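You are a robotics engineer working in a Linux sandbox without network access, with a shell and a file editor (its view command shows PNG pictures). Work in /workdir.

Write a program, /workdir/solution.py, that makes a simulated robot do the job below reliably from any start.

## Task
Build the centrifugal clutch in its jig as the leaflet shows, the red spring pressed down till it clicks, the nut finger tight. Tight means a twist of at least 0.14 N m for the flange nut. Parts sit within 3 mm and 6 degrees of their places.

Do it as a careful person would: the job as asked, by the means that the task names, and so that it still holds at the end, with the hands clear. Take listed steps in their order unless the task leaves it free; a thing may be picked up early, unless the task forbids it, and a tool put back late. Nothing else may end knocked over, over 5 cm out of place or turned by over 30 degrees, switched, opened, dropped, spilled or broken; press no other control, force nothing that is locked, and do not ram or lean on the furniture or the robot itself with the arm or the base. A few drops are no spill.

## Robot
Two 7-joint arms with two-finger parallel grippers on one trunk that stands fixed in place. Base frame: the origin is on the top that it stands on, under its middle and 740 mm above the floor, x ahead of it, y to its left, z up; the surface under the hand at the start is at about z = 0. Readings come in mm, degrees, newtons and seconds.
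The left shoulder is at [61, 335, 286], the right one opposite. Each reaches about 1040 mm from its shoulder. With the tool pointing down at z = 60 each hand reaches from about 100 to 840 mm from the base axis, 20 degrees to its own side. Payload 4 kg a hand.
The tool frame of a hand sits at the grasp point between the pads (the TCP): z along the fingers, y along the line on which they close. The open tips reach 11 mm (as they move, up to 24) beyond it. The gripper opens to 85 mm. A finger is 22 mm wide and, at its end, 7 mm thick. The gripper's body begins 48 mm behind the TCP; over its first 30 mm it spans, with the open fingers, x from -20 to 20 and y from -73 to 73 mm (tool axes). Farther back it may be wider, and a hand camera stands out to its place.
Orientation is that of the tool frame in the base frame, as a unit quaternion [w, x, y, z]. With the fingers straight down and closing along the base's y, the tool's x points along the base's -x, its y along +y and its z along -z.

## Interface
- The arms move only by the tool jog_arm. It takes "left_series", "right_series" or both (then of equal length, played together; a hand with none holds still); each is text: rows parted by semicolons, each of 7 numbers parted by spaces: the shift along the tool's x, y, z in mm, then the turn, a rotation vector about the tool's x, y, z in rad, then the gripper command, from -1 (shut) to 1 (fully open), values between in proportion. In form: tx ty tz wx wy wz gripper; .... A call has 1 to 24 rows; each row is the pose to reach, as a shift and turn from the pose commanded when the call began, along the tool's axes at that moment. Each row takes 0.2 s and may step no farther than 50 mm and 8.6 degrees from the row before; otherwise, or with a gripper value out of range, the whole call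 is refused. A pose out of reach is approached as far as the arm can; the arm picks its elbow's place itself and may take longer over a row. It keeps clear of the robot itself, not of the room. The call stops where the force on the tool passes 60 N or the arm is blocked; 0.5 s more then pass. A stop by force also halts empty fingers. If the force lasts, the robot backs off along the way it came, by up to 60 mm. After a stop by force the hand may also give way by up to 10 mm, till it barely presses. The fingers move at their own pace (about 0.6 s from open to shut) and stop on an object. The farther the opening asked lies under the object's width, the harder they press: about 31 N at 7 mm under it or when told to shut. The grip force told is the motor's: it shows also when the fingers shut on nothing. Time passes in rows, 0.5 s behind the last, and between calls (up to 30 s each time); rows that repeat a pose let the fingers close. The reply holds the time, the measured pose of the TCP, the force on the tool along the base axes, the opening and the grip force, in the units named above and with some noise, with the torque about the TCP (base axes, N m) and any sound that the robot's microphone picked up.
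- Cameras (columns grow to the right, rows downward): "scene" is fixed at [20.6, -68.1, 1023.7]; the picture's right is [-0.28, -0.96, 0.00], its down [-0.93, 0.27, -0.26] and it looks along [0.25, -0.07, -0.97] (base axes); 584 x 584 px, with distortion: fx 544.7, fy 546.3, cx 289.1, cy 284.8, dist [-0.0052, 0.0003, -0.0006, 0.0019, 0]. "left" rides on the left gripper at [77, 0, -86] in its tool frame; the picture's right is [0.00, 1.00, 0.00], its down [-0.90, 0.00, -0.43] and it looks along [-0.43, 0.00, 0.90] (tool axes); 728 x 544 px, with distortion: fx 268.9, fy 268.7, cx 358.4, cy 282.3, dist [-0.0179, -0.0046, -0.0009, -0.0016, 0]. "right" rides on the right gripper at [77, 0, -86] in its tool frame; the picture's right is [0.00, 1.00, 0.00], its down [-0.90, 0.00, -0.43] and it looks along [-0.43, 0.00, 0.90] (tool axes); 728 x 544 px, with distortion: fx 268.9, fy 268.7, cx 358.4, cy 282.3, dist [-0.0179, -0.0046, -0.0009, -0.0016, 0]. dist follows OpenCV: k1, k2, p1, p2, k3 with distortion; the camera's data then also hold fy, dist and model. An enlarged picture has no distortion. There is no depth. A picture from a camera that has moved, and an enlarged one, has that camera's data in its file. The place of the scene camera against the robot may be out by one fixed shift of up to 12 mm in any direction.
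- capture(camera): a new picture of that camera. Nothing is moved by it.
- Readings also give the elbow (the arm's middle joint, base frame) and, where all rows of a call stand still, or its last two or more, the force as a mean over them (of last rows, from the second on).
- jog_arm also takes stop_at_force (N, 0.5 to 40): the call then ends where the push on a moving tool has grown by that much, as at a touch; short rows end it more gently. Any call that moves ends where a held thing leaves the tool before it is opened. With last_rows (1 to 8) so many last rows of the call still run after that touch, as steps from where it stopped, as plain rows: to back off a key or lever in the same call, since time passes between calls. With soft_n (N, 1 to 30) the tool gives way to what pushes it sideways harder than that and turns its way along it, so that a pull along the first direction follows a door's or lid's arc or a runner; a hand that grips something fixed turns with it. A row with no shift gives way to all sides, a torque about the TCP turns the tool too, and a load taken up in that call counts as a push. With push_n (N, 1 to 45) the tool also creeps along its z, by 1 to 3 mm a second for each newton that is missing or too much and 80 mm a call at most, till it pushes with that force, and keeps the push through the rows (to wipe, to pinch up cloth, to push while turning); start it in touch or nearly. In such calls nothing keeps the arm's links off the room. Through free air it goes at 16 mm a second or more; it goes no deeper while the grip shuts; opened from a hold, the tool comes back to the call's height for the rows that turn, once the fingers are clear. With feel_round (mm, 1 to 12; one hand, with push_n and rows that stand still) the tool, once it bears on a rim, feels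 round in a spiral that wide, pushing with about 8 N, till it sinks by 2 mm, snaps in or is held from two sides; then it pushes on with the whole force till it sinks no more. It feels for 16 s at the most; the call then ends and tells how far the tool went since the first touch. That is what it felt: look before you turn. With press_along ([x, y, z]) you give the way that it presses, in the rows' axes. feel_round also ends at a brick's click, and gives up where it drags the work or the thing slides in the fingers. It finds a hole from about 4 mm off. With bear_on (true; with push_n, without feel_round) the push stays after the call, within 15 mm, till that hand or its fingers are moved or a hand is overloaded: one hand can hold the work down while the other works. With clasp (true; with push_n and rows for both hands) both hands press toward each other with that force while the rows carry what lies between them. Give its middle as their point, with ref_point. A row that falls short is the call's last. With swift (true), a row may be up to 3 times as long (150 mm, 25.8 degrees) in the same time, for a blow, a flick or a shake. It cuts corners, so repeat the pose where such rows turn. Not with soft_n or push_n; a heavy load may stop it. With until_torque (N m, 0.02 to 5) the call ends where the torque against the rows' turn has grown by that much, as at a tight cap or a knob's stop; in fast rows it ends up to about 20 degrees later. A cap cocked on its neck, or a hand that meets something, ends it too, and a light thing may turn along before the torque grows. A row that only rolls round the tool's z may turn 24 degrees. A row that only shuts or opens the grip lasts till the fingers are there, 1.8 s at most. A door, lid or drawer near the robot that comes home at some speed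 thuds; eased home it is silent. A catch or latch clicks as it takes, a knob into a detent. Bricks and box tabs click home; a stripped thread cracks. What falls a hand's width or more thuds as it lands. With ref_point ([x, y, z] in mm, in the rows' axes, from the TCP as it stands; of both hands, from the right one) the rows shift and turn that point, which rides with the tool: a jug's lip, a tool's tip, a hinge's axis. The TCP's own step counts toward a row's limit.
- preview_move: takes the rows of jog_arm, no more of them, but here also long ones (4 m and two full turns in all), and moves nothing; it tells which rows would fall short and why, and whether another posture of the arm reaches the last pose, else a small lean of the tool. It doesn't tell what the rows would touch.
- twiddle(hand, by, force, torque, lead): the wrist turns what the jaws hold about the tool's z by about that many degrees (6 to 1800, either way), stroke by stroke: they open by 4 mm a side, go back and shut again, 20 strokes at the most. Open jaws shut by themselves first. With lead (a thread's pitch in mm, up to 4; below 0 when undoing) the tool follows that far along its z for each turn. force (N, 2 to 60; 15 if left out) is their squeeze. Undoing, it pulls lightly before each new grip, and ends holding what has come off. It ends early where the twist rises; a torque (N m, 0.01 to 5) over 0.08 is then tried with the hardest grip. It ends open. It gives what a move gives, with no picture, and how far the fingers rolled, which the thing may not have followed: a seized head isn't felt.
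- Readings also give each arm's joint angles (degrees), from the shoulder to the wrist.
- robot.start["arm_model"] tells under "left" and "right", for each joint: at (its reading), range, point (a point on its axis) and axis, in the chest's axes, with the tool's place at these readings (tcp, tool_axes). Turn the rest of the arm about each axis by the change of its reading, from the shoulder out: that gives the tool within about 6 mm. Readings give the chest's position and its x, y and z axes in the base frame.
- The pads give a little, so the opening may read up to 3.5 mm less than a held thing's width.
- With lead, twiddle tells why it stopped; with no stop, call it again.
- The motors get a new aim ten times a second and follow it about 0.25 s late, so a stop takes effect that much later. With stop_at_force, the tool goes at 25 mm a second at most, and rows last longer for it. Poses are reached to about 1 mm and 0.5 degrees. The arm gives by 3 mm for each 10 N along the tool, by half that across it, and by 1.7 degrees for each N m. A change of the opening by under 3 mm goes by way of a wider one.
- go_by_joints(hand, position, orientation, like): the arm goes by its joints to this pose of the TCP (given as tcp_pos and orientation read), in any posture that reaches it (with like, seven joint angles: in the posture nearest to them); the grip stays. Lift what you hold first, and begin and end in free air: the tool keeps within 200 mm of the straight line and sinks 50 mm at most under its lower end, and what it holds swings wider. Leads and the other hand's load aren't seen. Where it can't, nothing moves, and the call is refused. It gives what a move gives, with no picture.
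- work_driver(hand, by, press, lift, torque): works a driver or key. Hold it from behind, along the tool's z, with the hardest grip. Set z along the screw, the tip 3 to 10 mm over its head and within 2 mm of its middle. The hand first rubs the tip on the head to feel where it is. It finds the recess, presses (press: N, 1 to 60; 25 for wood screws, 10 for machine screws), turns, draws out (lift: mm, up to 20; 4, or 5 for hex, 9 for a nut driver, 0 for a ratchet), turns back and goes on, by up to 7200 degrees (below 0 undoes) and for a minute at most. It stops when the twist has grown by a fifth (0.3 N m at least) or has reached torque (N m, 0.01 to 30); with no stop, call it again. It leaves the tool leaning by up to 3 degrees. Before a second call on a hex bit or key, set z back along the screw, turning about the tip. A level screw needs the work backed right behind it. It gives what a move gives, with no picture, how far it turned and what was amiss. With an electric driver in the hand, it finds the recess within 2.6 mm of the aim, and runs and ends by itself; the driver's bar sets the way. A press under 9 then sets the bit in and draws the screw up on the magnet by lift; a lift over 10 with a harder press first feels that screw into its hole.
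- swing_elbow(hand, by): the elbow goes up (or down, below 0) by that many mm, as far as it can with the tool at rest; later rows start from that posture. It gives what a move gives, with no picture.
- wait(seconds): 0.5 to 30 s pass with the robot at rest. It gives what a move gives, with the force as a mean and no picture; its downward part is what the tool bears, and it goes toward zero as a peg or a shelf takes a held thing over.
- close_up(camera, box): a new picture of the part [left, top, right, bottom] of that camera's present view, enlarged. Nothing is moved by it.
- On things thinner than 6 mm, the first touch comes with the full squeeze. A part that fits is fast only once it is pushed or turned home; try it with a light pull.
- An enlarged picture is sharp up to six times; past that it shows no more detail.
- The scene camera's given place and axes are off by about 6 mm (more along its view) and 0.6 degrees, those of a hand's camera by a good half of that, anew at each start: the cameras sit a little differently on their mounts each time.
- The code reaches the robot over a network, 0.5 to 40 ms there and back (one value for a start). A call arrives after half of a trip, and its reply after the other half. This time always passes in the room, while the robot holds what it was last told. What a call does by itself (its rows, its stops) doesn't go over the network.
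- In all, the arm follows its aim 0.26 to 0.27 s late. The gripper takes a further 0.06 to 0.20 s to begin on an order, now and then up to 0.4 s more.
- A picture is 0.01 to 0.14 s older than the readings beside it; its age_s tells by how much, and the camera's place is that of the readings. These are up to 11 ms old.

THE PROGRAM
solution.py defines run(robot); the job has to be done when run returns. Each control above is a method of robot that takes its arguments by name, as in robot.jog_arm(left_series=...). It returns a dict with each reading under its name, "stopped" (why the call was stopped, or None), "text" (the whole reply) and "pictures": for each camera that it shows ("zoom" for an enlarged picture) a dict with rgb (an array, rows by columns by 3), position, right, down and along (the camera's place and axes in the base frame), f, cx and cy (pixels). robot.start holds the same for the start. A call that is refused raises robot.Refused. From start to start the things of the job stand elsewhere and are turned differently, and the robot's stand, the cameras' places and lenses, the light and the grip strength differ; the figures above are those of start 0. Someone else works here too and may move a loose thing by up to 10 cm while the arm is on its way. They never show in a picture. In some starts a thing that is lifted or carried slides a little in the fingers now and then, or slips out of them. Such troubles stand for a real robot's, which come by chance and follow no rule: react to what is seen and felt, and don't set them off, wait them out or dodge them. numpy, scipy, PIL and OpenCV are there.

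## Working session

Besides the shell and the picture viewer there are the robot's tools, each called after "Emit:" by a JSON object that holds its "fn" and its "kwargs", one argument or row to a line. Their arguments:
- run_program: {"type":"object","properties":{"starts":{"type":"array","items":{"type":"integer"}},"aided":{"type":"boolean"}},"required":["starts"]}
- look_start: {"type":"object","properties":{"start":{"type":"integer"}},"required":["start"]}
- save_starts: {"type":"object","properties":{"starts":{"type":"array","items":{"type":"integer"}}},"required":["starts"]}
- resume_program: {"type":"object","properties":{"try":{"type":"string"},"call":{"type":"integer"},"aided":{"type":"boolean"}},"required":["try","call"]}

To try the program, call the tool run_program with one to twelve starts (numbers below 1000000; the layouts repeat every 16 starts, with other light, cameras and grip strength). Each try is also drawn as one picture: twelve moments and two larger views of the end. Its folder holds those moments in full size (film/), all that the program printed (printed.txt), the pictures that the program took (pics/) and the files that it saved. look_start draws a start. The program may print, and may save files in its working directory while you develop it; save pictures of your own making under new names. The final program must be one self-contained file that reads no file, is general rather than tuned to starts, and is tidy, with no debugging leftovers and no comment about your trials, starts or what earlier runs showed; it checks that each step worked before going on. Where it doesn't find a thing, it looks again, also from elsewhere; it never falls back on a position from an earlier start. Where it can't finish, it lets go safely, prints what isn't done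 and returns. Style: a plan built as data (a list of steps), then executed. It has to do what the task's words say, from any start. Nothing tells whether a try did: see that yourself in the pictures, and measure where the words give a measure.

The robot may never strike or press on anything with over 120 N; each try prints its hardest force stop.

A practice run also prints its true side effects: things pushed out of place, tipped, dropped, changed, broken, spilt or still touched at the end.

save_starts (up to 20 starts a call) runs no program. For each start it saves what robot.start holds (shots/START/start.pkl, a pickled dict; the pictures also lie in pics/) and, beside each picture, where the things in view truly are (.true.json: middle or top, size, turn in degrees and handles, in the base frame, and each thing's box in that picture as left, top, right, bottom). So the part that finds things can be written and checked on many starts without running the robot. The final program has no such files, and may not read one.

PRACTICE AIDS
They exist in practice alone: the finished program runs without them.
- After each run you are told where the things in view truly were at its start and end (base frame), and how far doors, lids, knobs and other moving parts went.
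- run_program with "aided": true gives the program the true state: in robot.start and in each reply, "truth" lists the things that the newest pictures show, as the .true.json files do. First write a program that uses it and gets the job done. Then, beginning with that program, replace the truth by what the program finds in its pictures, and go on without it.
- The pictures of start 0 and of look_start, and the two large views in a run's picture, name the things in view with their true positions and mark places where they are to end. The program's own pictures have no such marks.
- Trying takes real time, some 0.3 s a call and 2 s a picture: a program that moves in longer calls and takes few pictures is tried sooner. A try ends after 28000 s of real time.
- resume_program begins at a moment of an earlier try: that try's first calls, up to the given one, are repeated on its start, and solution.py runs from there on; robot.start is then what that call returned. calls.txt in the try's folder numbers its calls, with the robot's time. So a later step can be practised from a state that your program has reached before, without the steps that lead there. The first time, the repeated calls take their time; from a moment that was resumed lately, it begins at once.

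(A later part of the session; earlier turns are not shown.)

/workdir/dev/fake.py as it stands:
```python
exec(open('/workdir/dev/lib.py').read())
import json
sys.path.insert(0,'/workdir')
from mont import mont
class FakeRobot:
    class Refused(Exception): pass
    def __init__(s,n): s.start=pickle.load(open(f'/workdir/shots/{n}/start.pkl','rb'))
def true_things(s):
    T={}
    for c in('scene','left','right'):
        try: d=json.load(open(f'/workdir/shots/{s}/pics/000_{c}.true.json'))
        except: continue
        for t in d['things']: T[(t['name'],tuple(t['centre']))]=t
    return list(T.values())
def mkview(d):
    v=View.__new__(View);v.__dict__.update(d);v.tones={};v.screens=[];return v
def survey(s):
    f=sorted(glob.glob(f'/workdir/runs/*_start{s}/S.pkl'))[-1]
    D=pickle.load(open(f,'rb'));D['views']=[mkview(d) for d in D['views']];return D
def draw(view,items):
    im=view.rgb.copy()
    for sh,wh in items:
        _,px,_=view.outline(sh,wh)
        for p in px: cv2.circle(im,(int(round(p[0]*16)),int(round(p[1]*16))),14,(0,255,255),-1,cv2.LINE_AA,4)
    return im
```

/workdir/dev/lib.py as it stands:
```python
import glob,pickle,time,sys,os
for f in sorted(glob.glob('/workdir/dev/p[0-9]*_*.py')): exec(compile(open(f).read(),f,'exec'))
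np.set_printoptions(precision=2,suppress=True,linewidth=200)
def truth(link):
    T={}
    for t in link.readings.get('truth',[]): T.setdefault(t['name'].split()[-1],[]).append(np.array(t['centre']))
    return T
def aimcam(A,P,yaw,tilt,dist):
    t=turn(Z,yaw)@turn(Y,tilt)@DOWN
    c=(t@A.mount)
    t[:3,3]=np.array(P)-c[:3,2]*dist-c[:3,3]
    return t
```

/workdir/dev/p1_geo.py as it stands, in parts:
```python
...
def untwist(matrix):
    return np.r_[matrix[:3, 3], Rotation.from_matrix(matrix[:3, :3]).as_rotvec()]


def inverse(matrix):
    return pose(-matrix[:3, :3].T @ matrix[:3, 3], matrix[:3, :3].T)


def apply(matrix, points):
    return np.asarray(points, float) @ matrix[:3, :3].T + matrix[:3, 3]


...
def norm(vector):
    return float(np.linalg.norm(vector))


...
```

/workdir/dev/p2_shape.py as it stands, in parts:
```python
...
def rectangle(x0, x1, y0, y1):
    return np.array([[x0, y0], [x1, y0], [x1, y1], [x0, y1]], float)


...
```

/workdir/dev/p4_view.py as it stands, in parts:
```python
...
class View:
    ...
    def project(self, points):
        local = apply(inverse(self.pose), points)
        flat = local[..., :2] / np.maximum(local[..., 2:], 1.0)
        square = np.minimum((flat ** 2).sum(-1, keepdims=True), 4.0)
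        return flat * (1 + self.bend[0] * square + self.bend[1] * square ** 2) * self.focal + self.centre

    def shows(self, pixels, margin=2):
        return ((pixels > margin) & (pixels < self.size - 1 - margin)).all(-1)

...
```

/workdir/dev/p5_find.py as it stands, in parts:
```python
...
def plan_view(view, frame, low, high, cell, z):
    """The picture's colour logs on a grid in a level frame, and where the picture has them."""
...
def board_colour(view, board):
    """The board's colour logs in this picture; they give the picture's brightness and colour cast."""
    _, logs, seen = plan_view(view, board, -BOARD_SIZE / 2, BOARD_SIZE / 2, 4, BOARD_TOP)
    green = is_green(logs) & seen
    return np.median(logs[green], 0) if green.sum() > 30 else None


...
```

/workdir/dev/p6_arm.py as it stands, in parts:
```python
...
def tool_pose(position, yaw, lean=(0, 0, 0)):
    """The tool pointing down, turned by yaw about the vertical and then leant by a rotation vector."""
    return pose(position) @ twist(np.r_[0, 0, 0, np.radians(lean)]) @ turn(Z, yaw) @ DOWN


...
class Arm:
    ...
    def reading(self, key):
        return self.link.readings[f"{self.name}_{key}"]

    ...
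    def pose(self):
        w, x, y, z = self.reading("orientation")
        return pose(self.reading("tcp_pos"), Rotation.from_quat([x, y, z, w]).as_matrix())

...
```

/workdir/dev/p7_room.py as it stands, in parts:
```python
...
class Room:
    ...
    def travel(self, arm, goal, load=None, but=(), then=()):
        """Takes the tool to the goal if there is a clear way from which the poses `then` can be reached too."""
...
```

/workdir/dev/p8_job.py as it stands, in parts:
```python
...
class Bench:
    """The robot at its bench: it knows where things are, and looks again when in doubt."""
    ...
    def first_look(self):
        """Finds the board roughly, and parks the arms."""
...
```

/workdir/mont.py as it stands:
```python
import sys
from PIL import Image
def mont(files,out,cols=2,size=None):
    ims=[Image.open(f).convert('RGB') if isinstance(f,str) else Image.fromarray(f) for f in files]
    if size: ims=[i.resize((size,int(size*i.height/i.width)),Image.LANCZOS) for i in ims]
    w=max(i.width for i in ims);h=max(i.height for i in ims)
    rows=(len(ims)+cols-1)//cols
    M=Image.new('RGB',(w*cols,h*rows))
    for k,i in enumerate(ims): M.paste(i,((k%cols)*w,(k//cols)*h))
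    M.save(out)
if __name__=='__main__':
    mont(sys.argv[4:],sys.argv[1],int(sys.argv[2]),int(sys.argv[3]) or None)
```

```bash
cd /workdir; cat > solution.py <<'EOF'
exec(open('/workdir/dev/lib.py').read())
def run(robot):
    b=Bench(robot);b.first_look()
    arm=b.arms[1]
    tool=tool_pose((330,-120,150),150)
    b.room.travel(arm,tool)
    def err(): return untwist(inverse(tool)@arm.pose)*[1,1,1,57,57,57]
    c=np.zeros(3);L=[]
    def go(d,**o):
        nonlocal c
        c=c+d;arm.jog([np.r_[d,0,0,0]]*2,**o);L.append(np.r_[c,err(),arm.reading('joint angles')])
    go(np.zeros(3))
    for ax in range(3):
        for d in [0.3]*14+[-0.3]*14: go(np.eye(3)[ax]*d)
    rng=np.random.default_rng(0)
    for k in range(40):
        t=rng.uniform(-15,15,3);go(t-c)
    np.save('L.npy',np.array(L))
EOF
```

```text
(no output)
```

Emit:
{"fn": "run_program", "kwargs": {
  "starts": [11],
  "aided": true
}}

```text
start 11: the program ran to its end; ended at 132 s after 130 calls; force stops 0; side effects: none; picture: runs/011_start11/film.png
truly, at the start (base frame, mm): clutch shoe middle [460.0, -18.0, 22.0], turned 81.0 degrees; clutch shoe middle [318.0, -165.0, 22.0], turned -61.0 degrees; clutch shoe middle [190.0, -144.0, 22.0], turned -36.0 degrees; three-cornered shoe cover middle [277.0, 170.0, 24.0], turned -90.0 degrees; drum spacer middle [406.0, -74.0, 18.0], turned -133.0 degrees; bronze bush middle [436.0, 51.0, 23.0], turned 101.0 degrees; sprocket drum middle [454.0, -180.0, 36.0], turned 82.0 degrees; drum washer middle [260.0, -280.0, 24.0], turned -90.0 degrees; red garter spring middle [375.0, 170.0, 26.0], turned -90.0 degrees; flange nut middle [471.0, -107.0, 20.0], turned 15.0 degrees; clutch leaflet middle [610.0, -50.0, 133.0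], turned -90.0 degrees; clutch back plate middle [320.0, -50.0, 63.0], turned -90.0 degrees; clutch board middle [330.0, -50.0, 14.0], turned -90.0 degrees
truly, at the end (base frame, mm): clutch shoe middle [460.0, -18.0, 22.0], turned 81.0 degrees; clutch shoe middle [318.0, -165.0, 22.0], turned -61.0 degrees; clutch shoe middle [190.0, -144.0, 22.0], turned -36.0 degrees; three-cornered shoe cover middle [277.0, 170.0, 24.0], turned -90.0 degrees; drum spacer middle [406.0, -74.0, 18.0], turned -133.0 degrees; bronze bush middle [436.0, 51.0, 23.0], turned 101.0 degrees; sprocket drum middle [454.0, -180.0, 36.0], turned 82.0 degrees; drum washer middle [260.0, -280.0, 24.0], turned -90.0 degrees; red garter spring middle [375.0, 170.0, 26.0], turned -90.0 degrees; flange nut middle [471.0, -107.0, 20.0], turned 15.0 degrees; clutch back plate middle [320.0, -50.0, 63.0], turned -90.0 degrees; clutch board middle [330.0, -50.0, 14.0], turned -90.0 degrees; clutch leaflet middle [610.0, -50.0, 133.0], turned -90.0 degrees
```

```bash
cd /workdir; python3 -c "
import numpy as np
np.set_printoptions(precision=2,suppress=True,linewidth=200)
L=np.load('runs/011_start11/L.npy')
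for r in L[:57:1]: print(r[:2],(r[3:6]-r[:3]),r[9:])
e=L[85:,3:9].copy();e[:,:3]-=L[85:,:3];print(e.mean(0),e.std(0),abs(e-e.mean(0)).max(0))
for j in range(7): print(np.unique(L[:,9+j])[:14])
"
```

```text
[0. 0.] [ 2.12 -1.34 -0.4 ] [ 22.4  18.8 -18.6 118.2   8.1  44.2 -75.9]
[0.3 0. ] [ 1.73 -1.29 -0.4 ] [ 22.4  18.8 -18.6 118.2   8.1  44.2 -75.9]
[0.6 0. ] [ 1.43 -1.29 -0.4 ] [ 22.4  18.8 -18.6 118.2   8.1  44.2 -75.9]
[0.9 0. ] [ 1.13 -1.29 -0.4 ] [ 22.4  18.8 -18.6 118.2   8.1  44.2 -75.9]
[1.2 0. ] [ 0.92 -1.34  0.5 ] [ 22.4  19.  -18.6 118.3   8.2  44.  -76. ]
[1.5 0. ] [ 1.62 -1.8   0.7 ] [ 22.4  19.1 -18.5 118.1   8.2  44.1 -75.9]
[1.8 0. ] [ 1.18 -1.84  0.6 ] [ 22.4  19.  -18.5 118.1   8.2  44.1 -75.9]
[2.1 0. ] [ 1.39 -0.75 -0.5 ] [ 22.2  18.8 -18.6 118.2   8.1  44.2 -75.6]
[2.4 0. ] [ 1.04 -0.83 -0.4 ] [ 22.2  18.9 -18.6 118.2   8.1  44.2 -75.7]
[2.7 0. ] [ 1.47 -1.37  0.7 ] [ 22.2  19.1 -18.5 118.1   8.2  44.1 -75.6]
[3. 0.] [ 2.21 -1.97  0.7 ] [ 22.1  19.2 -18.4 118.    8.2  44.1 -75.5]
[3.3 0. ] [ 1.91 -1.97  0.6 ] [ 22.1  19.1 -18.4 118.    8.2  44.1 -75.5]
[3.6 0. ] [ 1.61 -1.97  0.6 ] [ 22.1  19.1 -18.4 118.    8.2  44.1 -75.5]
[3.9 0. ] [ 1.31 -1.97  0.6 ] [ 22.1  19.1 -18.4 118.    8.2  44.1 -75.5]
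[4.2 0. ] [ 1.01 -1.97  0.6 ] [ 22.1  19.1 -18.4 118.    8.2  44.1 -75.5]
[3.9 0. ] [ 1.54 -1.98 -0.4 ] [ 22.1  19.  -18.5 117.9   8.1  44.3 -75.5]
[3.6 0. ] [ 0.86 -1.07 -0.2 ] [ 22.1  18.9 -18.5 118.1   8.1  44.2 -75.5]
[3.3 0. ] [ 1.16 -1.07 -0.2 ] [ 22.1  19.  -18.5 118.1   8.1  44.2 -75.5]
[3. 0.] [ 1.46 -1.07 -0.2 ] [ 22.1  19.  -18.5 118.1   8.1  44.2 -75.5]
[2.7 0. ] [ 1.76 -1.07 -0.2 ] [ 22.1  19.  -18.5 118.1   8.1  44.2 -75.5]
[2.4 0. ] [ 1.33 -0.54 -1.2 ] [ 22.2  18.8 -18.5 118.1   8.   44.3 -75.6]
[2.1 0. ] [ 1.63 -0.54 -1.2 ] [ 22.2  18.8 -18.5 118.1   8.   44.3 -75.6]
[1.8 0. ] [ 1.93 -0.54 -1.2 ] [ 22.2  18.8 -18.5 118.1   8.   44.3 -75.6]
[1.5 0. ] [ 0.64 -0.89 -0.2 ] [ 22.4  18.9 -18.5 118.3   8.1  44.1 -75.9]
[1.2 0. ] [ 1.03 -0.94 -0.3 ] [ 22.4  18.9 -18.5 118.3   8.1  44.1 -75.9]
[0.9 0. ] [ 1.33 -0.94 -0.3 ] [ 22.4  18.9 -18.5 118.3   8.1  44.1 -75.9]
[0.6 0. ] [ 1.58 -1.03 -1.2 ] [ 22.4  18.7 -18.6 118.2   8.   44.3 -75.8]
[0.3 0. ] [ 1.79 -0.98 -1.1 ] [ 22.4  18.7 -18.6 118.2   8.   44.3 -75.8]
[0. 0.] [ 1.33 -0.3  -0.1 ] [ 22.5  18.8 -18.5 118.4   8.1  44.  -76. ]
[0.  0.3] [ 1.28 -0.69 -0.1 ] [ 22.5  18.8 -18.5 118.4   8.1  44.  -76. ]
[0.  0.6] [ 1.28 -0.99 -0.1 ] [ 22.5  18.8 -18.5 118.4   8.1  44.  -76. ]
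[0.  0.9] [ 1.86 -0.47  0.1 ] [ 22.3  18.7 -18.5 118.5   8.1  44.  -75.8]
[0.  1.2] [ 1.86 -0.77  0.1 ] [ 22.3  18.7 -18.5 118.5   8.1  44.  -75.8]
[0.  1.5] [ 1.86 -1.07  0.1 ] [ 22.3  18.7 -18.5 118.5   8.1  44.  -75.8]
[0.  1.8] [ 1.86 -1.37  0.1 ] [ 22.3  18.7 -18.5 118.5   8.1  44.  -75.8]
[0.  2.1] [ 1.18 -1.05  0.1 ] [ 22.4  18.6 -18.6 118.7   8.   43.9 -75.9]
[0.  2.4] [ 0.91 -1.42  1.1 ] [ 22.5  18.7 -18.5 118.7   8.1  43.7 -75.9]
[0.  2.7] [ 0.19 -0.96  0.  ] [ 22.5  18.5 -18.6 118.8   8.   43.9 -76. ]
[0. 3.] [ 0.77 -0.67  0.  ] [ 22.3  18.5 -18.6 118.9   8.   43.8 -75.8]
[0.  3.3] [ 0.73 -0.83 -1.  ] [ 22.3  18.3 -18.6 118.8   7.9  44.  -75.7]
[0.  3.6] [ 0.73 -1.13 -0.9 ] [ 22.3  18.4 -18.6 118.8   7.9  44.  -75.7]
[0.  3.9] [ 0.64 -1.38  0.3 ] [ 22.4  18.5 -18.5 118.9   8.   43.8 -75.8]
[0.  4.2] [ 0.59 -1.77  0.2 ] [ 22.3  18.5 -18.5 118.9   8.   43.8 -75.8]
[0.  3.9] [ 0.64 -1.38  0.2 ] [ 22.3  18.5 -18.5 118.9   8.   43.8 -75.8]
[0.  3.6] [ 0.64 -1.08  0.2 ] [ 22.3  18.5 -18.5 118.9   8.   43.8 -75.8]
[0.  3.3] [ 0.64 -0.78  0.2 ] [ 22.3  18.5 -18.5 118.9   8.   43.8 -75.8]
[0. 3.] [ 0.64 -0.48  0.2 ] [ 22.3  18.5 -18.5 118.9   8.   43.8 -75.8]
[0.  2.7] [ 0.59 -0.27  0.2 ] [ 22.3  18.5 -18.5 118.9   8.   43.8 -75.8]
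[0.  2.4] [ 1.1 -1.3  0.2] [ 22.4  18.6 -18.5 118.7   8.   43.9 -75.9]
[0.  2.1] [ 1.1 -1.   0.1] [ 22.4  18.6 -18.5 118.7   8.   43.9 -75.9]
[0.  1.8] [ 1.1 -0.7  0.1] [ 22.4  18.6 -18.5 118.7   8.   43.9 -75.9]
[0.  1.5] [ 1.1 -0.4  0.1] [ 22.4  18.6 -18.5 118.7   8.   43.9 -75.9]
[0.  1.2] [ 0.46 -1.    0.2 ] [ 22.6  18.7 -18.5 118.6   8.1  43.9 -76. ]
[0.  0.9] [ 1.51 -1.08  0.2 ] [ 22.5  18.8 -18.5 118.4   8.1  44.  -75.9]
[0.  0.6] [ 1.01 -1.65  0.3 ] [ 22.7  18.9 -18.5 118.4   8.1  44.  -76.1]
[0.  0.3] [ 1.01 -1.35  0.2 ] [ 22.7  18.9 -18.5 118.4   8.1  44.  -76.1]
[0. 0.] [ 1.06 -0.96  0.2 ] [ 22.7  18.9 -18.5 118.4   8.1  44.  -76.1]
[ 1.13 -0.88  0.34  0.11 -0.22 -0.06] [1.34 1.07 1.03 0.07 0.06 0.05] [3.02 3.08 2.19 0.11 0.16 0.08]
[18.2 19.8 20.  20.1 20.3 20.5 20.8 21.  21.3 21.4 21.5 21.6 21.8 21.9]
[15.6 15.8 16.3 16.8 16.9 17.3 17.6 17.8 18.  18.1 18.2 18.3 18.4 18.5]
[-21.4 -20.8 -20.3 -20.2 -20.  -19.9 -19.8 -19.7 -19.6 -19.5 -19.4 -19.3 -19.2 -19.1]
[115.3 115.5 116.1 116.2 116.3 116.4 116.5 116.9 117.  117.1 117.2 117.4 117.7 117.8]
[6.8 6.9 7.1 7.3 7.4 7.5 7.6 7.7 7.9 8.  8.1 8.2 8.3 8.4]
[40.2 40.8 41.  41.2 41.3 41.5 41.7 42.1 42.3 42.7 42.9 43.1 43.2 43.3]
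[-79.2 -78.7 -78.1 -78.  -77.7 -77.6 -77.5 -77.3 -77.2 -77.1 -76.9 -76.7 -76.6 -76.5]
```

```bash
cd /workdir; python3 -c "
import numpy as np
np.set_printoptions(precision=2,suppress=True,linewidth=200)
L=np.load('runs/011_start11/L.npy')
for a,r in zip(L[56:],L[57:]): print(r[:3]-a[:3],(r[3:6]-r[:3]),r[6:9])
" | awk 'NR%2==0 || NR>28'
```

```text
[0.  0.  0.3] [ 1.01 -1.05 -0.4 ] [ 0.05 -0.25  0.02]
[0.  0.  0.3] [ 0.15 -0.55 -1.  ] [ 0.05 -0.25  0.02]
[0.  0.  0.3] [ 0.73  0.27 -0.2 ] [ 0.05 -0.25  0.02]
[0.  0.  0.3] [ 0.18 -0.68 -1.1 ] [ 0.05 -0.25  0.02]
[0.  0.  0.3] [ 0.18 -0.68 -0.5 ] [ 0.05 -0.25  0.02]
[0.  0.  0.3] [ 1.14 -1.23 -0.  ] [ 0.05 -0.25  0.02]
[0.  0.  0.3] [ 1.24 -1.06  0.5 ] [ 0.05 -0.25  0.02]
[ 0.   0.  -0.3] [ 1.21 -0.7  -0.  ] [ 0.05 -0.25  0.02]
[ 0.   0.  -0.3] [ 1.21 -0.7   0.6 ] [ 0.05 -0.25  0.02]
[ 0.   0.  -0.3] [ 0.79 -1.84 -0.7 ] [ 0.05 -0.25  0.02]
[ 0.   0.  -0.3] [ 1.2  -0.92  0.1 ] [ 0.05 -0.25  0.02]
[ 0.   0.  -0.3] [ 1.15 -1.01  0.7 ] [ 0.05 -0.25  0.02]
[ 0.   0.  -0.3] [ 0.61 -1.74 -0.  ] [ 0.05 -0.25  0.02]
[ 0.   0.  -0.3] [ 2.27 -1.66 -0.3 ] [ 0.05 -0.25  0.02]
[  4.11  -6.91 -13.77] [ 2.95 -1.67 -0.53] [ 0.05 -0.25  0.02]
[-18.61  16.3   26.15] [ 1.42 -1.27 -1.28] [ 0.05 -0.25  0.02]
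[ 17.7   -2.51 -11.07] [ 1.83 -0.78  0.09] [ 0.05 -0.25  0.02]
[  9.85   2.59 -16.23] [ 0.9  -0.9   1.72] [ 0.05 -0.25  0.02]
[ -2.33 -23.47  21.81] [-1.9  -0.92  1.61] [ 0.02 -0.36  0.02]
[-20.45  24.89  -5.65] [-0.01 -1.57  0.36] [ 0.05 -0.25  0.02]
[  3.72 -13.21 -15.39] [-1.2  -1.37 -0.75] [ 0.05 -0.25  0.02]
[-5.26  7.44 18.57] [-1.32 -2.12  0.08] [ 0.02 -0.36  0.02]
[14.73 -8.61 10.5 ] [-0.87 -1.82  0.08] [ 0.05 -0.25 -0.09]
[ 10.96   9.06 -10.4 ] [ 0.79 -1.42 -0.71] [ 0.19 -0.17 -0.09]
[ -8.77  -8.9  -15.46] [ 0.32 -2.31 -1.55] [ 0.19 -0.17 -0.09]
[0.99 4.09 5.25] [ 0.8  -2.06 -0.71] [ 0.05 -0.25 -0.09]
[-7.07 10.92 18.71] [-0.67 -2.39 -0.22] [ 0.05 -0.25 -0.09]
[ -3.84  -9.54 -18.37] [ 1.15 -1.74 -0.96] [ 0.19 -0.17 -0.09]
[ 7.1  -7.01  2.09] [ 1.99 -2.19  0.45] [ 0.05 -0.25 -0.09]
[ 8.88 -3.32  6.95] [ 1.92 -1.41 -0.4 ] [ 0.05 -0.25 -0.09]
[-24.19  18.16   4.92] [ 1.87 -0.16  0.39] [ 0.22 -0.06 -0.09]
[  4.66   1.32 -21.86] [ 1.93 -1.89 -0.86] [ 0.19 -0.17 -0.09]
[  2.9  -21.79  11.75] [ 1.32 -0.94  0.69] [ 0.05 -0.25 -0.09]
[ 13.81   2.41 -11.95] [ 2.56 -0.49 -0.66] [ 0.19 -0.17  0.02]
[-11.75  -0.96   1.16] [ 2.16 -0.37 -0.02] [ 0.05 -0.25 -0.09]
[ 5.27  3.01 17.44] [ 1.71 -0.03 -0.86] [ 0.05 -0.25 -0.09]
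[-11.42  19.3   -9.21] [ 3.65 -0.35  0.15] [ 0.19 -0.17 -0.09]
[-2.82 -9.39 16.86] [ 2.45 -0.53  1.09] [ 0.05 -0.25 -0.09]
[ 10.05   9.76 -12.82] [ 3.56 -0.57  0.3 ] [ 0.19 -0.17 -0.09]
[ -0.45 -10.03  14.86] [ 3.47 -1.89  0.85] [ 0.05 -0.25 -0.09]
[15.71 -4.81 -7.12] [ 2.34 -1.23  1.47] [ 0.19 -0.17 -0.09]
[-13.55   2.08   0.84] [ 1.58 -1.28  0.93] [ 0.05 -0.25 -0.09]
[-2.48  6.16 -2.24] [ 1.41 -0.83  0.17] [ 0.19 -0.17 -0.09]
[ 15.52 -18.59   0.54] [ 0.98 -0.31  1.33] [ 0.05 -0.25 -0.09]
[ -0.14  25.59 -21.43] [-0.16  1.29  2.26] [ 0.19 -0.17  0.02]
[-1.91  0.4  28.28] [-0.57  1.07  2.18] [ 0.05 -0.25 -0.09]
[-21.45  -0.26  -2.02] [0.36 2.2  0.2 ] [ 0.22 -0.06 -0.09]
[ 20.21 -14.78 -19.73] [ 0.31 -1.12  2.53] [ 0.19 -0.17 -0.09]
[-0.61 13.31  1.01] [ 0.17 -1.52  1.82] [ 0.19 -0.17 -0.09]
[ -7.89 -14.42  19.95] [ 0.81 -1.85  1.97] [ 0.05 -0.25 -0.09]
[-14.95   8.68  -9.5 ] [ 1.5  -0.44  0.77] [ 0.19 -0.17 -0.09]
[ -0.36  -0.38 -17.95] [-0.3  -0.2   0.52] [ 0.19 -0.17 -0.09]
[21.89 -6.19 27.39] [ 1.3   0.87 -0.17] [ 0.05 -0.25 -0.09]
[-20.76   9.86 -25.87] [ 2.56  1.45 -0.8 ] [ 0.19 -0.17 -0.09]
```

```bash
cd /workdir; python3 -c "
exec(open('dev/lib.py').read())
L=np.load('runs/011_start11/L.npy')
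tool=tool_pose((330,-120,150),150)
P=apply(tool,L[:,3:6]);C=apply(tool,L[:,:3])
import matplotlib; matplotlib.use('Agg'); import matplotlib.pyplot as plt
f,a=plt.subplots(3,1,figsize=(14,10))
for k in range(3): a[k].plot(P[:85,k],'.-');a[k].plot(C[:85,k]+(P-C)[:85,k].mean(),'-');a[k].grid()
plt.savefig('/tmp/m.png')
" 2>&1 | tail -1;  python3 -c "
exec(open('dev/lib.py').read())
L=np.load('runs/011_start11/L.npy')
tool=tool_pose((330,-120,150),150)
P=apply(tool,L[:,3:6]);C=apply(tool,L[:,:3])
for k in range(1,85):
    if norm(P[k]-P[k-1])>.3: print(k,C[k],P[k],P[k]-P[k-1])
"
```

```text
ModuleNotFoundError: No module named 'matplotlib'
4 [ 331.04 -120.6   150.  ] [ 332.5 -119.9  149.5] [ 0.1 -0.  -0.9]
5 [ 331.3  -120.75  150.  ] [ 333.6 -120.   149.3] [ 1.1 -0.1 -0.2]
7 [ 331.82 -121.05  150.  ] [ 333.4 -121.1  150.5] [-0.1 -1.2  1.1]
9 [ 332.34 -121.35  150.  ] [ 334.3 -120.9  149.3] [ 0.9  0.1 -1.1]
10 [ 332.6 -121.5  150. ] [ 335.5 -120.9  149.3] [1.2 0.  0. ]
15 [ 333.38 -121.95  150.  ] [ 335.7 -121.   150.4] [ 0.2 -0.1  1. ]
16 [ 333.12 -121.8   150.  ] [ 334.4 -121.3  150.2] [-1.3 -0.3 -0.2]
20 [ 332.08 -121.2   150.  ] [ 333.5 -121.4  151.2] [-0.9 -0.1  1. ]
23 [ 331.3  -120.75  150.  ] [ 332.3 -120.3  150.2] [-1.2  1.1 -1. ]
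26 [ 330.52 -120.3   150.  ] [ 332.4 -120.2  151.2] [0.  0.1 0.9]
28 [ 330. -120.  150.] [ 331.3 -120.4  150.1] [-1.  -0.2 -1. ]
31 [ 329.55 -120.78  150.  ] [ 331.4 -121.3  149.9] [ 0.1 -1.  -0.2]
35 [ 328.95 -121.82  150.  ] [ 330.5 -121.5  149.9] [-0.9 -0.2  0. ]
36 [ 328.8  -122.08  150.  ] [ 330.3 -121.3  148.9] [-0.2  0.2 -1. ]
37 [ 328.65 -122.34  150.  ] [ 329.3 -121.6  150. ] [-1.  -0.3  1.1]
38 [ 328.5 -122.6  150. ] [ 329.5 -122.4  150. ] [ 0.2 -0.8  0. ]
39 [ 328.35 -122.86  150.  ] [ 329.4 -122.5  151. ] [-0.1 -0.1  1. ]
41 [ 328.05 -123.38  150.  ] [ 329.3 -122.5  149.7] [-0.1  0.  -1.2]
48 [ 328.8  -122.08  150.  ] [ 330.4 -121.5  149.8] [1.1 0.9 0. ]
52 [ 329.4  -121.04  150.  ] [ 330.3 -120.4  149.8] [-0.1  1.1 -0.1]
53 [ 329.55 -120.78  150.  ] [ 331.4 -120.6  149.8] [ 1.1 -0.2  0. ]
54 [ 329.7  -120.52  150.  ] [ 331.4 -119.6  149.7] [ 0.   1.  -0.1]
59 [ 330.  -120.   149.1] [ 330.4 -119.6  149.8] [-1. -0.  0.]
61 [ 330.  -120.   148.5] [ 330.5 -120.7  148.4] [ 0.1 -1.1 -1.4]
63 [ 330.  -120.   147.9] [ 331.7 -119.7  148.5] [1.2 0.9 0.1]
64 [ 330.  -120.   147.6] [ 330.5 -119.5  148.7] [-1.2  0.2  0.2]
66 [ 330. -120.  147.] [ 330.5 -119.5  147.5] [-0.   0.1 -1.1]
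68 [ 330.  -120.   146.4] [ 331.6 -119.5  146.4] [ 1.  -0.  -1.2]
69 [ 330.  -120.   146.1] [ 330.5 -118.7  146.8] [-1.1  0.8  0.4]
70 [ 330.  -120.   145.8] [ 331.6 -119.7  145.3] [ 1.1 -1.  -1.5]
71 [ 330.  -120.   146.1] [ 331.4 -120.   146.6] [-0.2 -0.3  1.3]
75 [ 330.  -120.   147.3] [ 331.4 -118.5  147.4] [0.  1.5 1. ]
76 [ 330.  -120.   147.6] [ 331.6 -118.8  148.3] [ 0.2 -0.3  0.9]
78 [ 330.  -120.   148.2] [ 331.5 -119.8  148.1] [ 0.  -1.  -0.1]
82 [ 330.  -120.   149.4] [ 331.4 -118.8  149.4] [-0.1  0.9  1.3]
83 [ 330.  -120.   149.7] [ 332.7 -119.7  149.2] [ 1.3 -0.9 -0.2]
84 [ 330. -120.  150.] [ 332.8 -119.7  150.3] [0.1 0.  1.1]
```

```bash
cd /workdir; python3 mont.py /tmp/m.png 3 620 runs/009_start3/n0{39,40,41,35,36,59,60,44,14}_*.jpg
```

```text
(no output)
```

View /tmp/m.png

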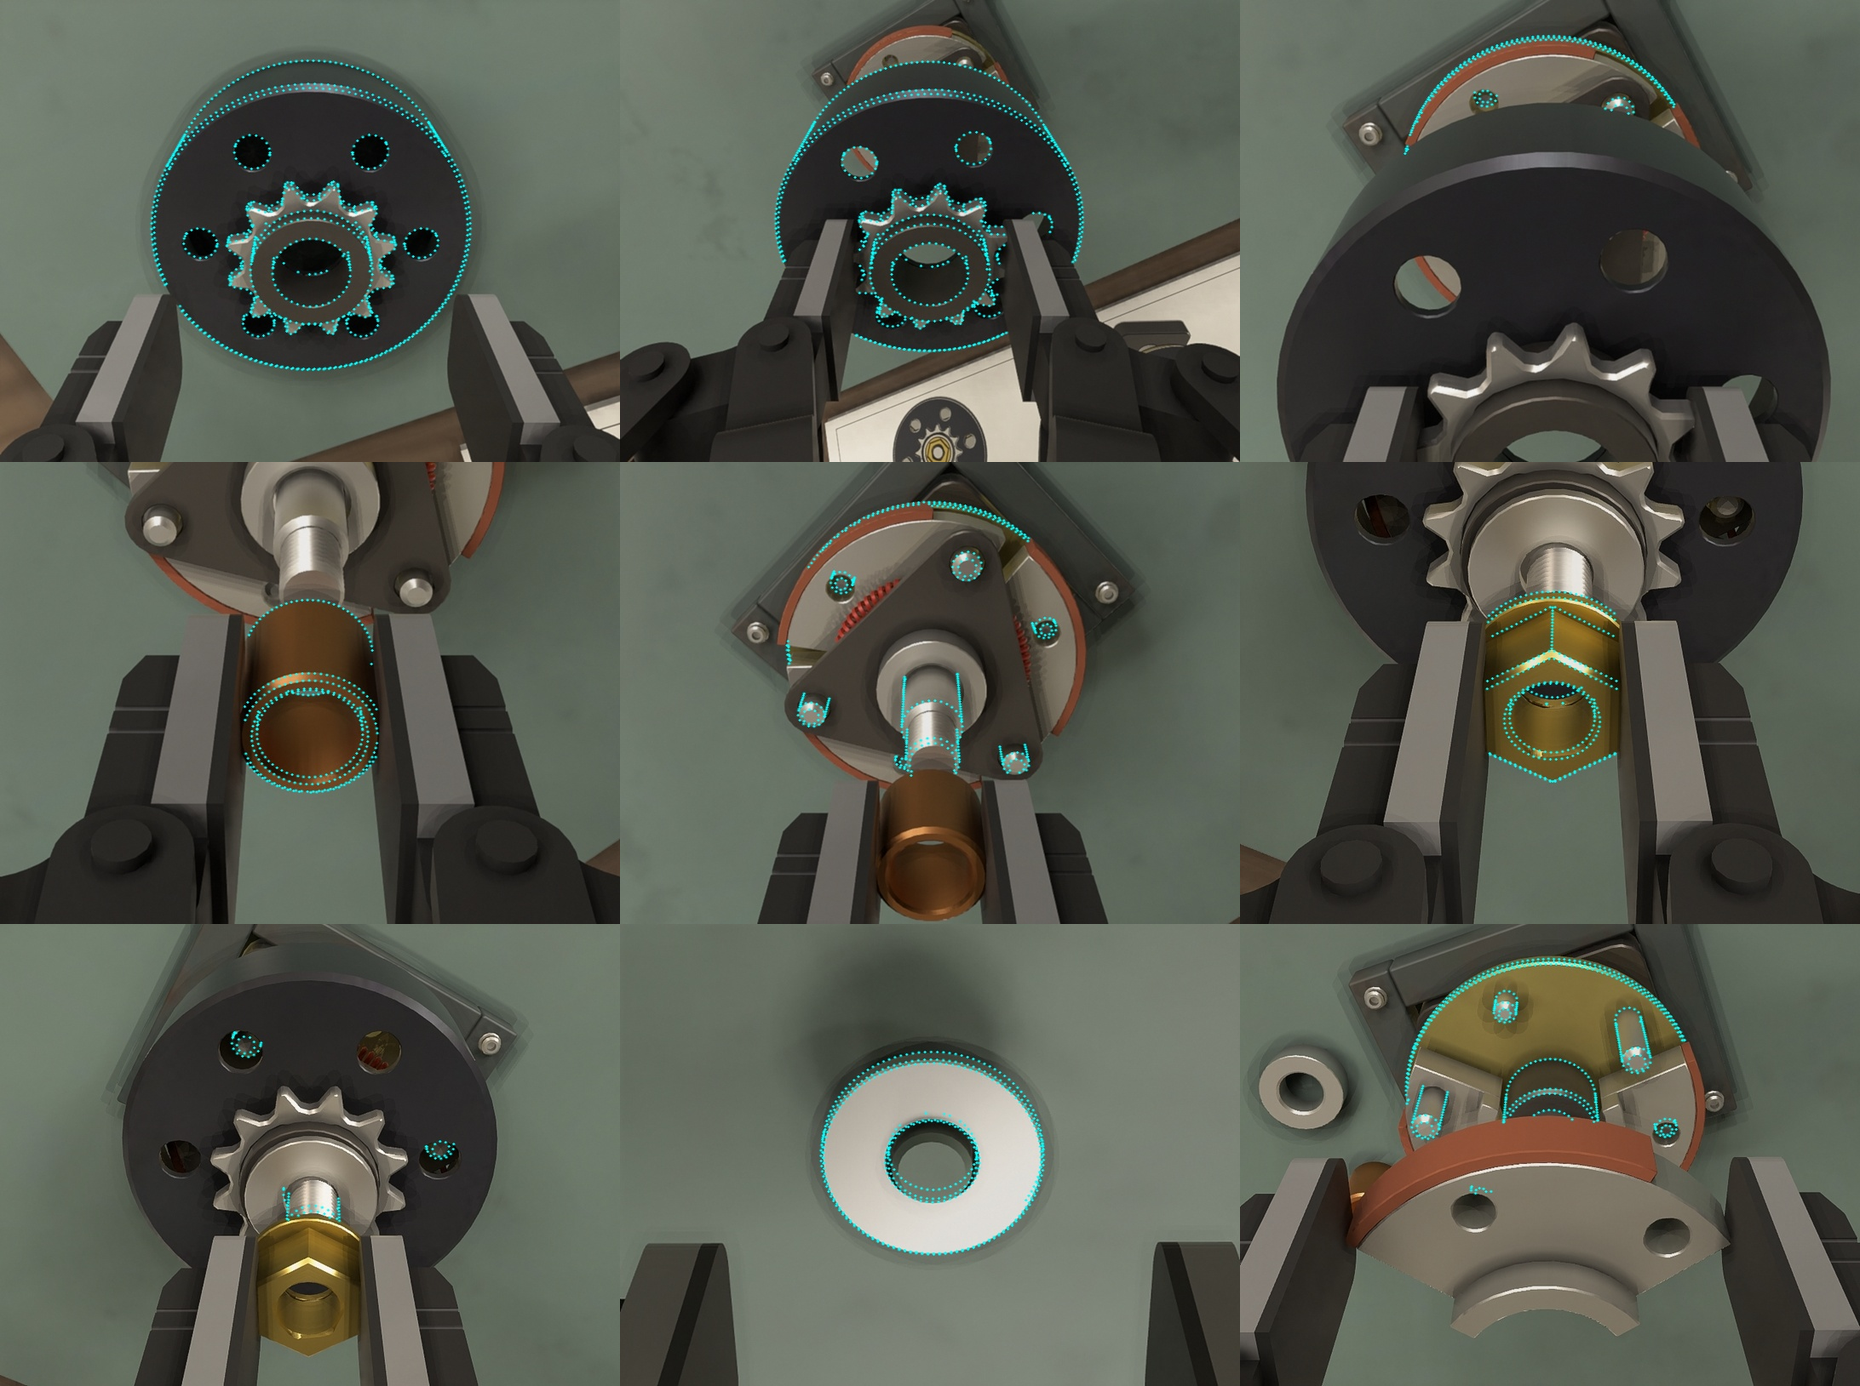

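```bash
cd /workdir; cat > /tmp/a.py <<'EOF'
exec(open('/workdir/dev/fake.py').read())
def usual(values, where, size=15, cell=6):
    """The local median of a picture's cells in a region, smoothed."""
    small=values[::cell,::cell].copy(); ok=where[::cell,::cell]
    small[~ok]=np.nan
    pad=np.pad(small,((size//2,)*2,(size//2,)*2,(0,0)),constant_values=np.nan)
    win=np.lib.stride_tricks.sliding_window_view(pad,(size,size),(0,1))[::2,::2]
    import warnings
    with warnings.catch_warnings():
        warnings.simplefilter('ignore')
        med=np.nanmedian(win,(3,4))
    med=np.nan_to_num(med,nan=9)
    return cv2.resize(med.astype(np.float32),values.shape[1::-1],interpolation=cv2.INTER_NEAREST)
ims=[]
for s,i in ((0,0),(2,4),(4,4),(8,3),(12,3),(13,0),(9,0),(14,4)):
    D=survey(s);v=D['views'][i];board=D['board']
    grid,logs,seen=plan_view(v,board,(-440,-280),(440,200),1,BOARD_TOP)
    inside=(np.abs(grid)<BOARD_SIZE/2).all(-1)
    t=time.time()
    bg=np.where(inside[...,None],usual(logs,inside&seen),usual(logs,~inside&seen))
    print(time.time()-t)
    d=logs-bg
    ch=np.hypot(d[...,1],d[...,2])
    im=np.dstack([np.clip(ch*1500,0,255),np.clip(d[...,0]*300,0,255),np.clip(-d[...,0]*200,0,255)])*seen[...,None]
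    xs=np.where(seen.any(1))[0]
    a=im.astype(np.uint8).transpose(1,0,2)[:,xs[0]:xs[0]+560]
    ims+= [v.rgb,np.ascontiguousarray(a)]
mont(ims,'/tmp/m.png',4,480)
EOF
python3 /tmp/a.py
```

```text
0.3200657367706299
0.30785417556762695
0.31524658203125
0.31246304512023926
0.31135010719299316
0.16663312911987305
0.1905221939086914
0.16704511642456055
```

View /tmp/m.png

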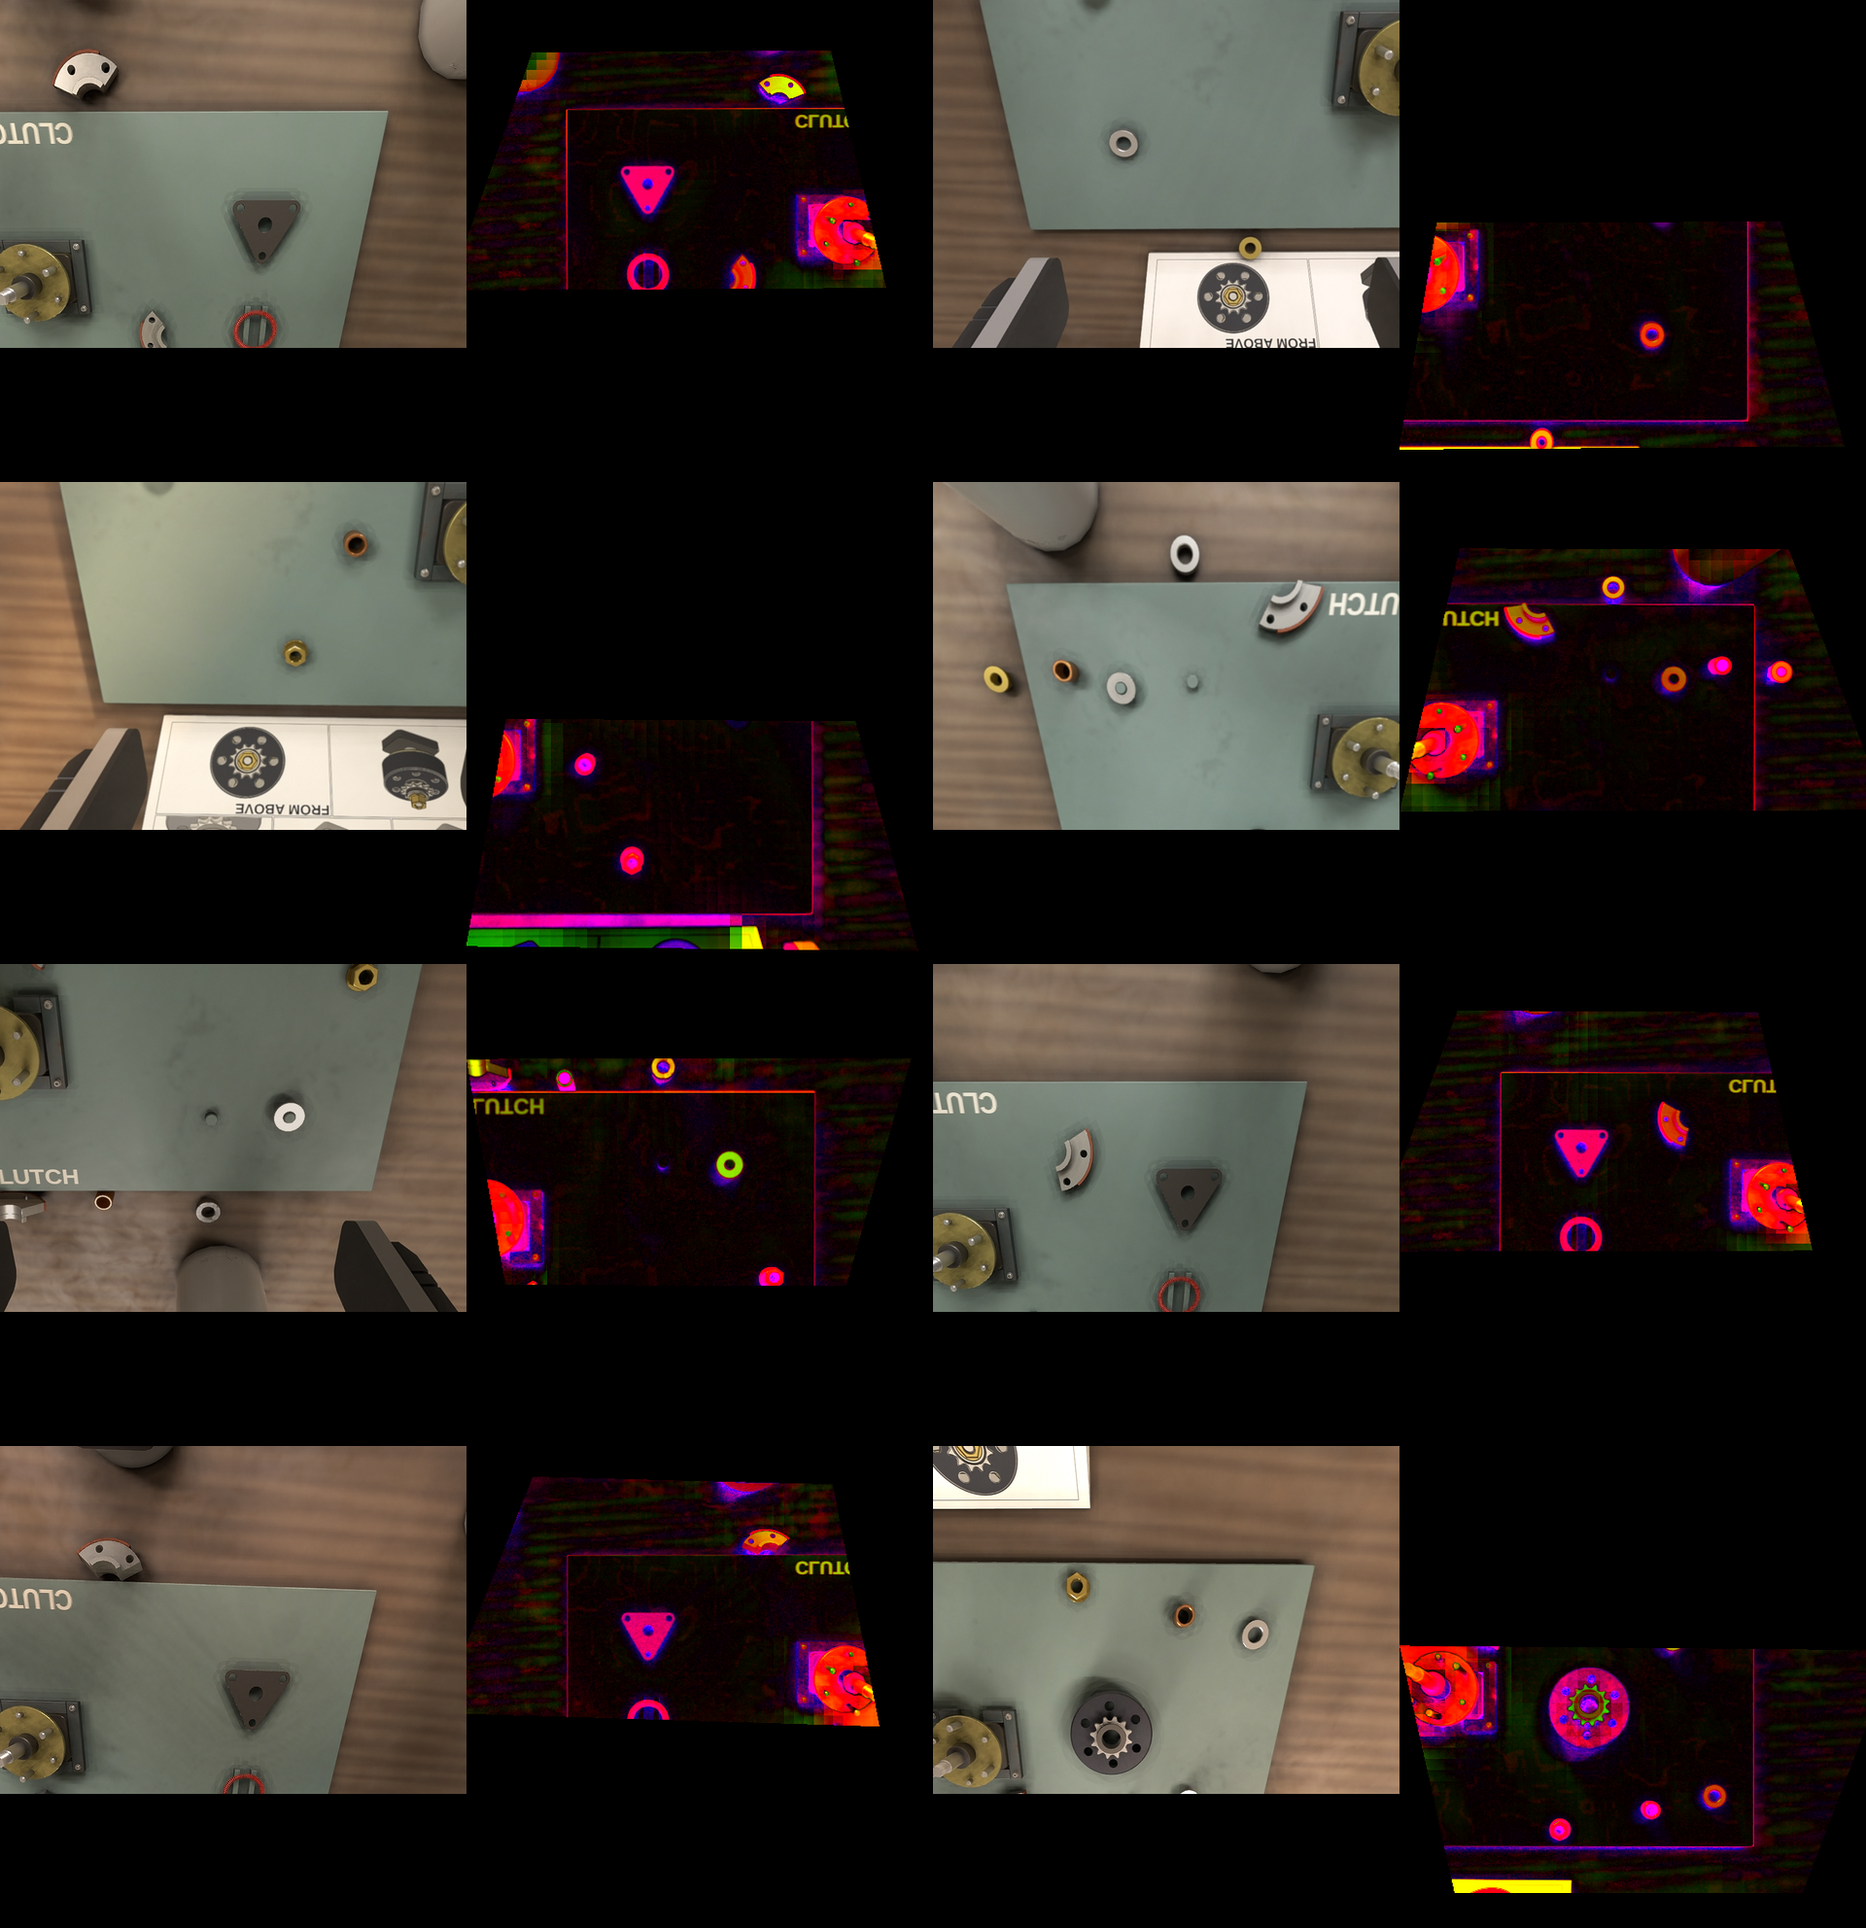

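```bash
cd /workdir; cat > /tmp/a.py <<'EOF'
exec(open('/workdir/dev/fake.py').read())
ims=[]
D=pickle.load(open('runs/009_start3/S.pkl','rb'))
for s,i in ((0,2),(4,5)):
    D=survey(s)
    for d in D['cal']['left'][:2]:
        v=mkview(d);F=pose(D['jig'][:3,3],D['board'][:3,:3]);im=v.rgb.copy()
        for (a,b,z,c) in ((44,36,8,(255,0,0)),(44,36,0,(255,255,0)),(33,33,22,(0,255,255))):
            P=apply(F,np.c_[rectangle(-a,a,-b,b),np.full(4,z)])
            cv2.polylines(im,[v.project(P).astype(np.int32)],True,c,1)
        ims.append(im)
mont(ims,'/tmp/m.png',2,700)
C={}
for s in (0,1,2,4,5,6,7,8,9,11,12,13,14):
    D=survey(s)
    for t in true_things(s):
        n=t['name'].split()[-1]
        if n in('plate','board','leaflet'): continue
        for v in [D['views'][k] for k in(0,1,3,4)]:
            c=np.array(t['centre'],float)
            if not v.shows(v.project(c),50): continue
            tone=board_colour(v,D['board'])
            r=max(t['size'][:2])/2
            g,logs,seen=plan_view(v,pose((*c[:2],0)),(-r-14,-r-14),(r+14,r+14),1,c[2])
            rr=np.linalg.norm(g,axis=2)
            if not seen.all(): continue
            dd=np.minimum(np.hypot(*(logs-tone)[...,1:].transpose(2,0,1)), np.hypot(*(logs-np.median(logs[rr>r+8],0))[...,1:].transpose(2,0,1)))
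            m=(rr<r)&(dd>.07)
            if m.sum()>50: C.setdefault(n,[]).append(np.median(logs[m],0)-tone)
for n,a in C.items():
    a=np.array(a);print(n,len(a),a.mean(0),a.std(0),a.min(0),a.max(0))
EOF
python3 /tmp/a.py
```

```text
shoe 33 [0.07 0.14 0.01] [0.18 0.03 0.03] [-0.25  0.07 -0.06] [0.6  0.24 0.09]
cover 13 [-0.57  0.17 -0.  ] [0.04 0.01 0.01] [-0.65  0.14 -0.01] [-0.52  0.18  0.01]
bush 15 [-0.93  0.46 -0.39] [0.21 0.07 0.07] [-1.2   0.38 -0.55] [-0.6   0.63 -0.29]
washer 13 [0.35 0.11 0.04] [0.18 0.04 0.03] [ 0.15  0.02 -0.02] [0.73 0.18 0.12]
spring 13 [-0.46  0.9  -0.04] [0.02 0.02 0.01] [-0.49  0.86 -0.04] [-0.43  0.94 -0.02]
nut 10 [-0.28  0.23 -0.51] [0.17 0.05 0.15] [-0.44  0.1  -0.6 ] [ 0.1   0.27 -0.07]
spacer 10 [0.24 0.14 0.01] [0.08 0.02 0.02] [ 0.11  0.1  -0.  ] [0.35 0.15 0.04]
drum 4 [-0.79  0.12  0.1 ] [0.11 0.01 0.01] [-0.88  0.11  0.09] [-0.6   0.14  0.11]
```

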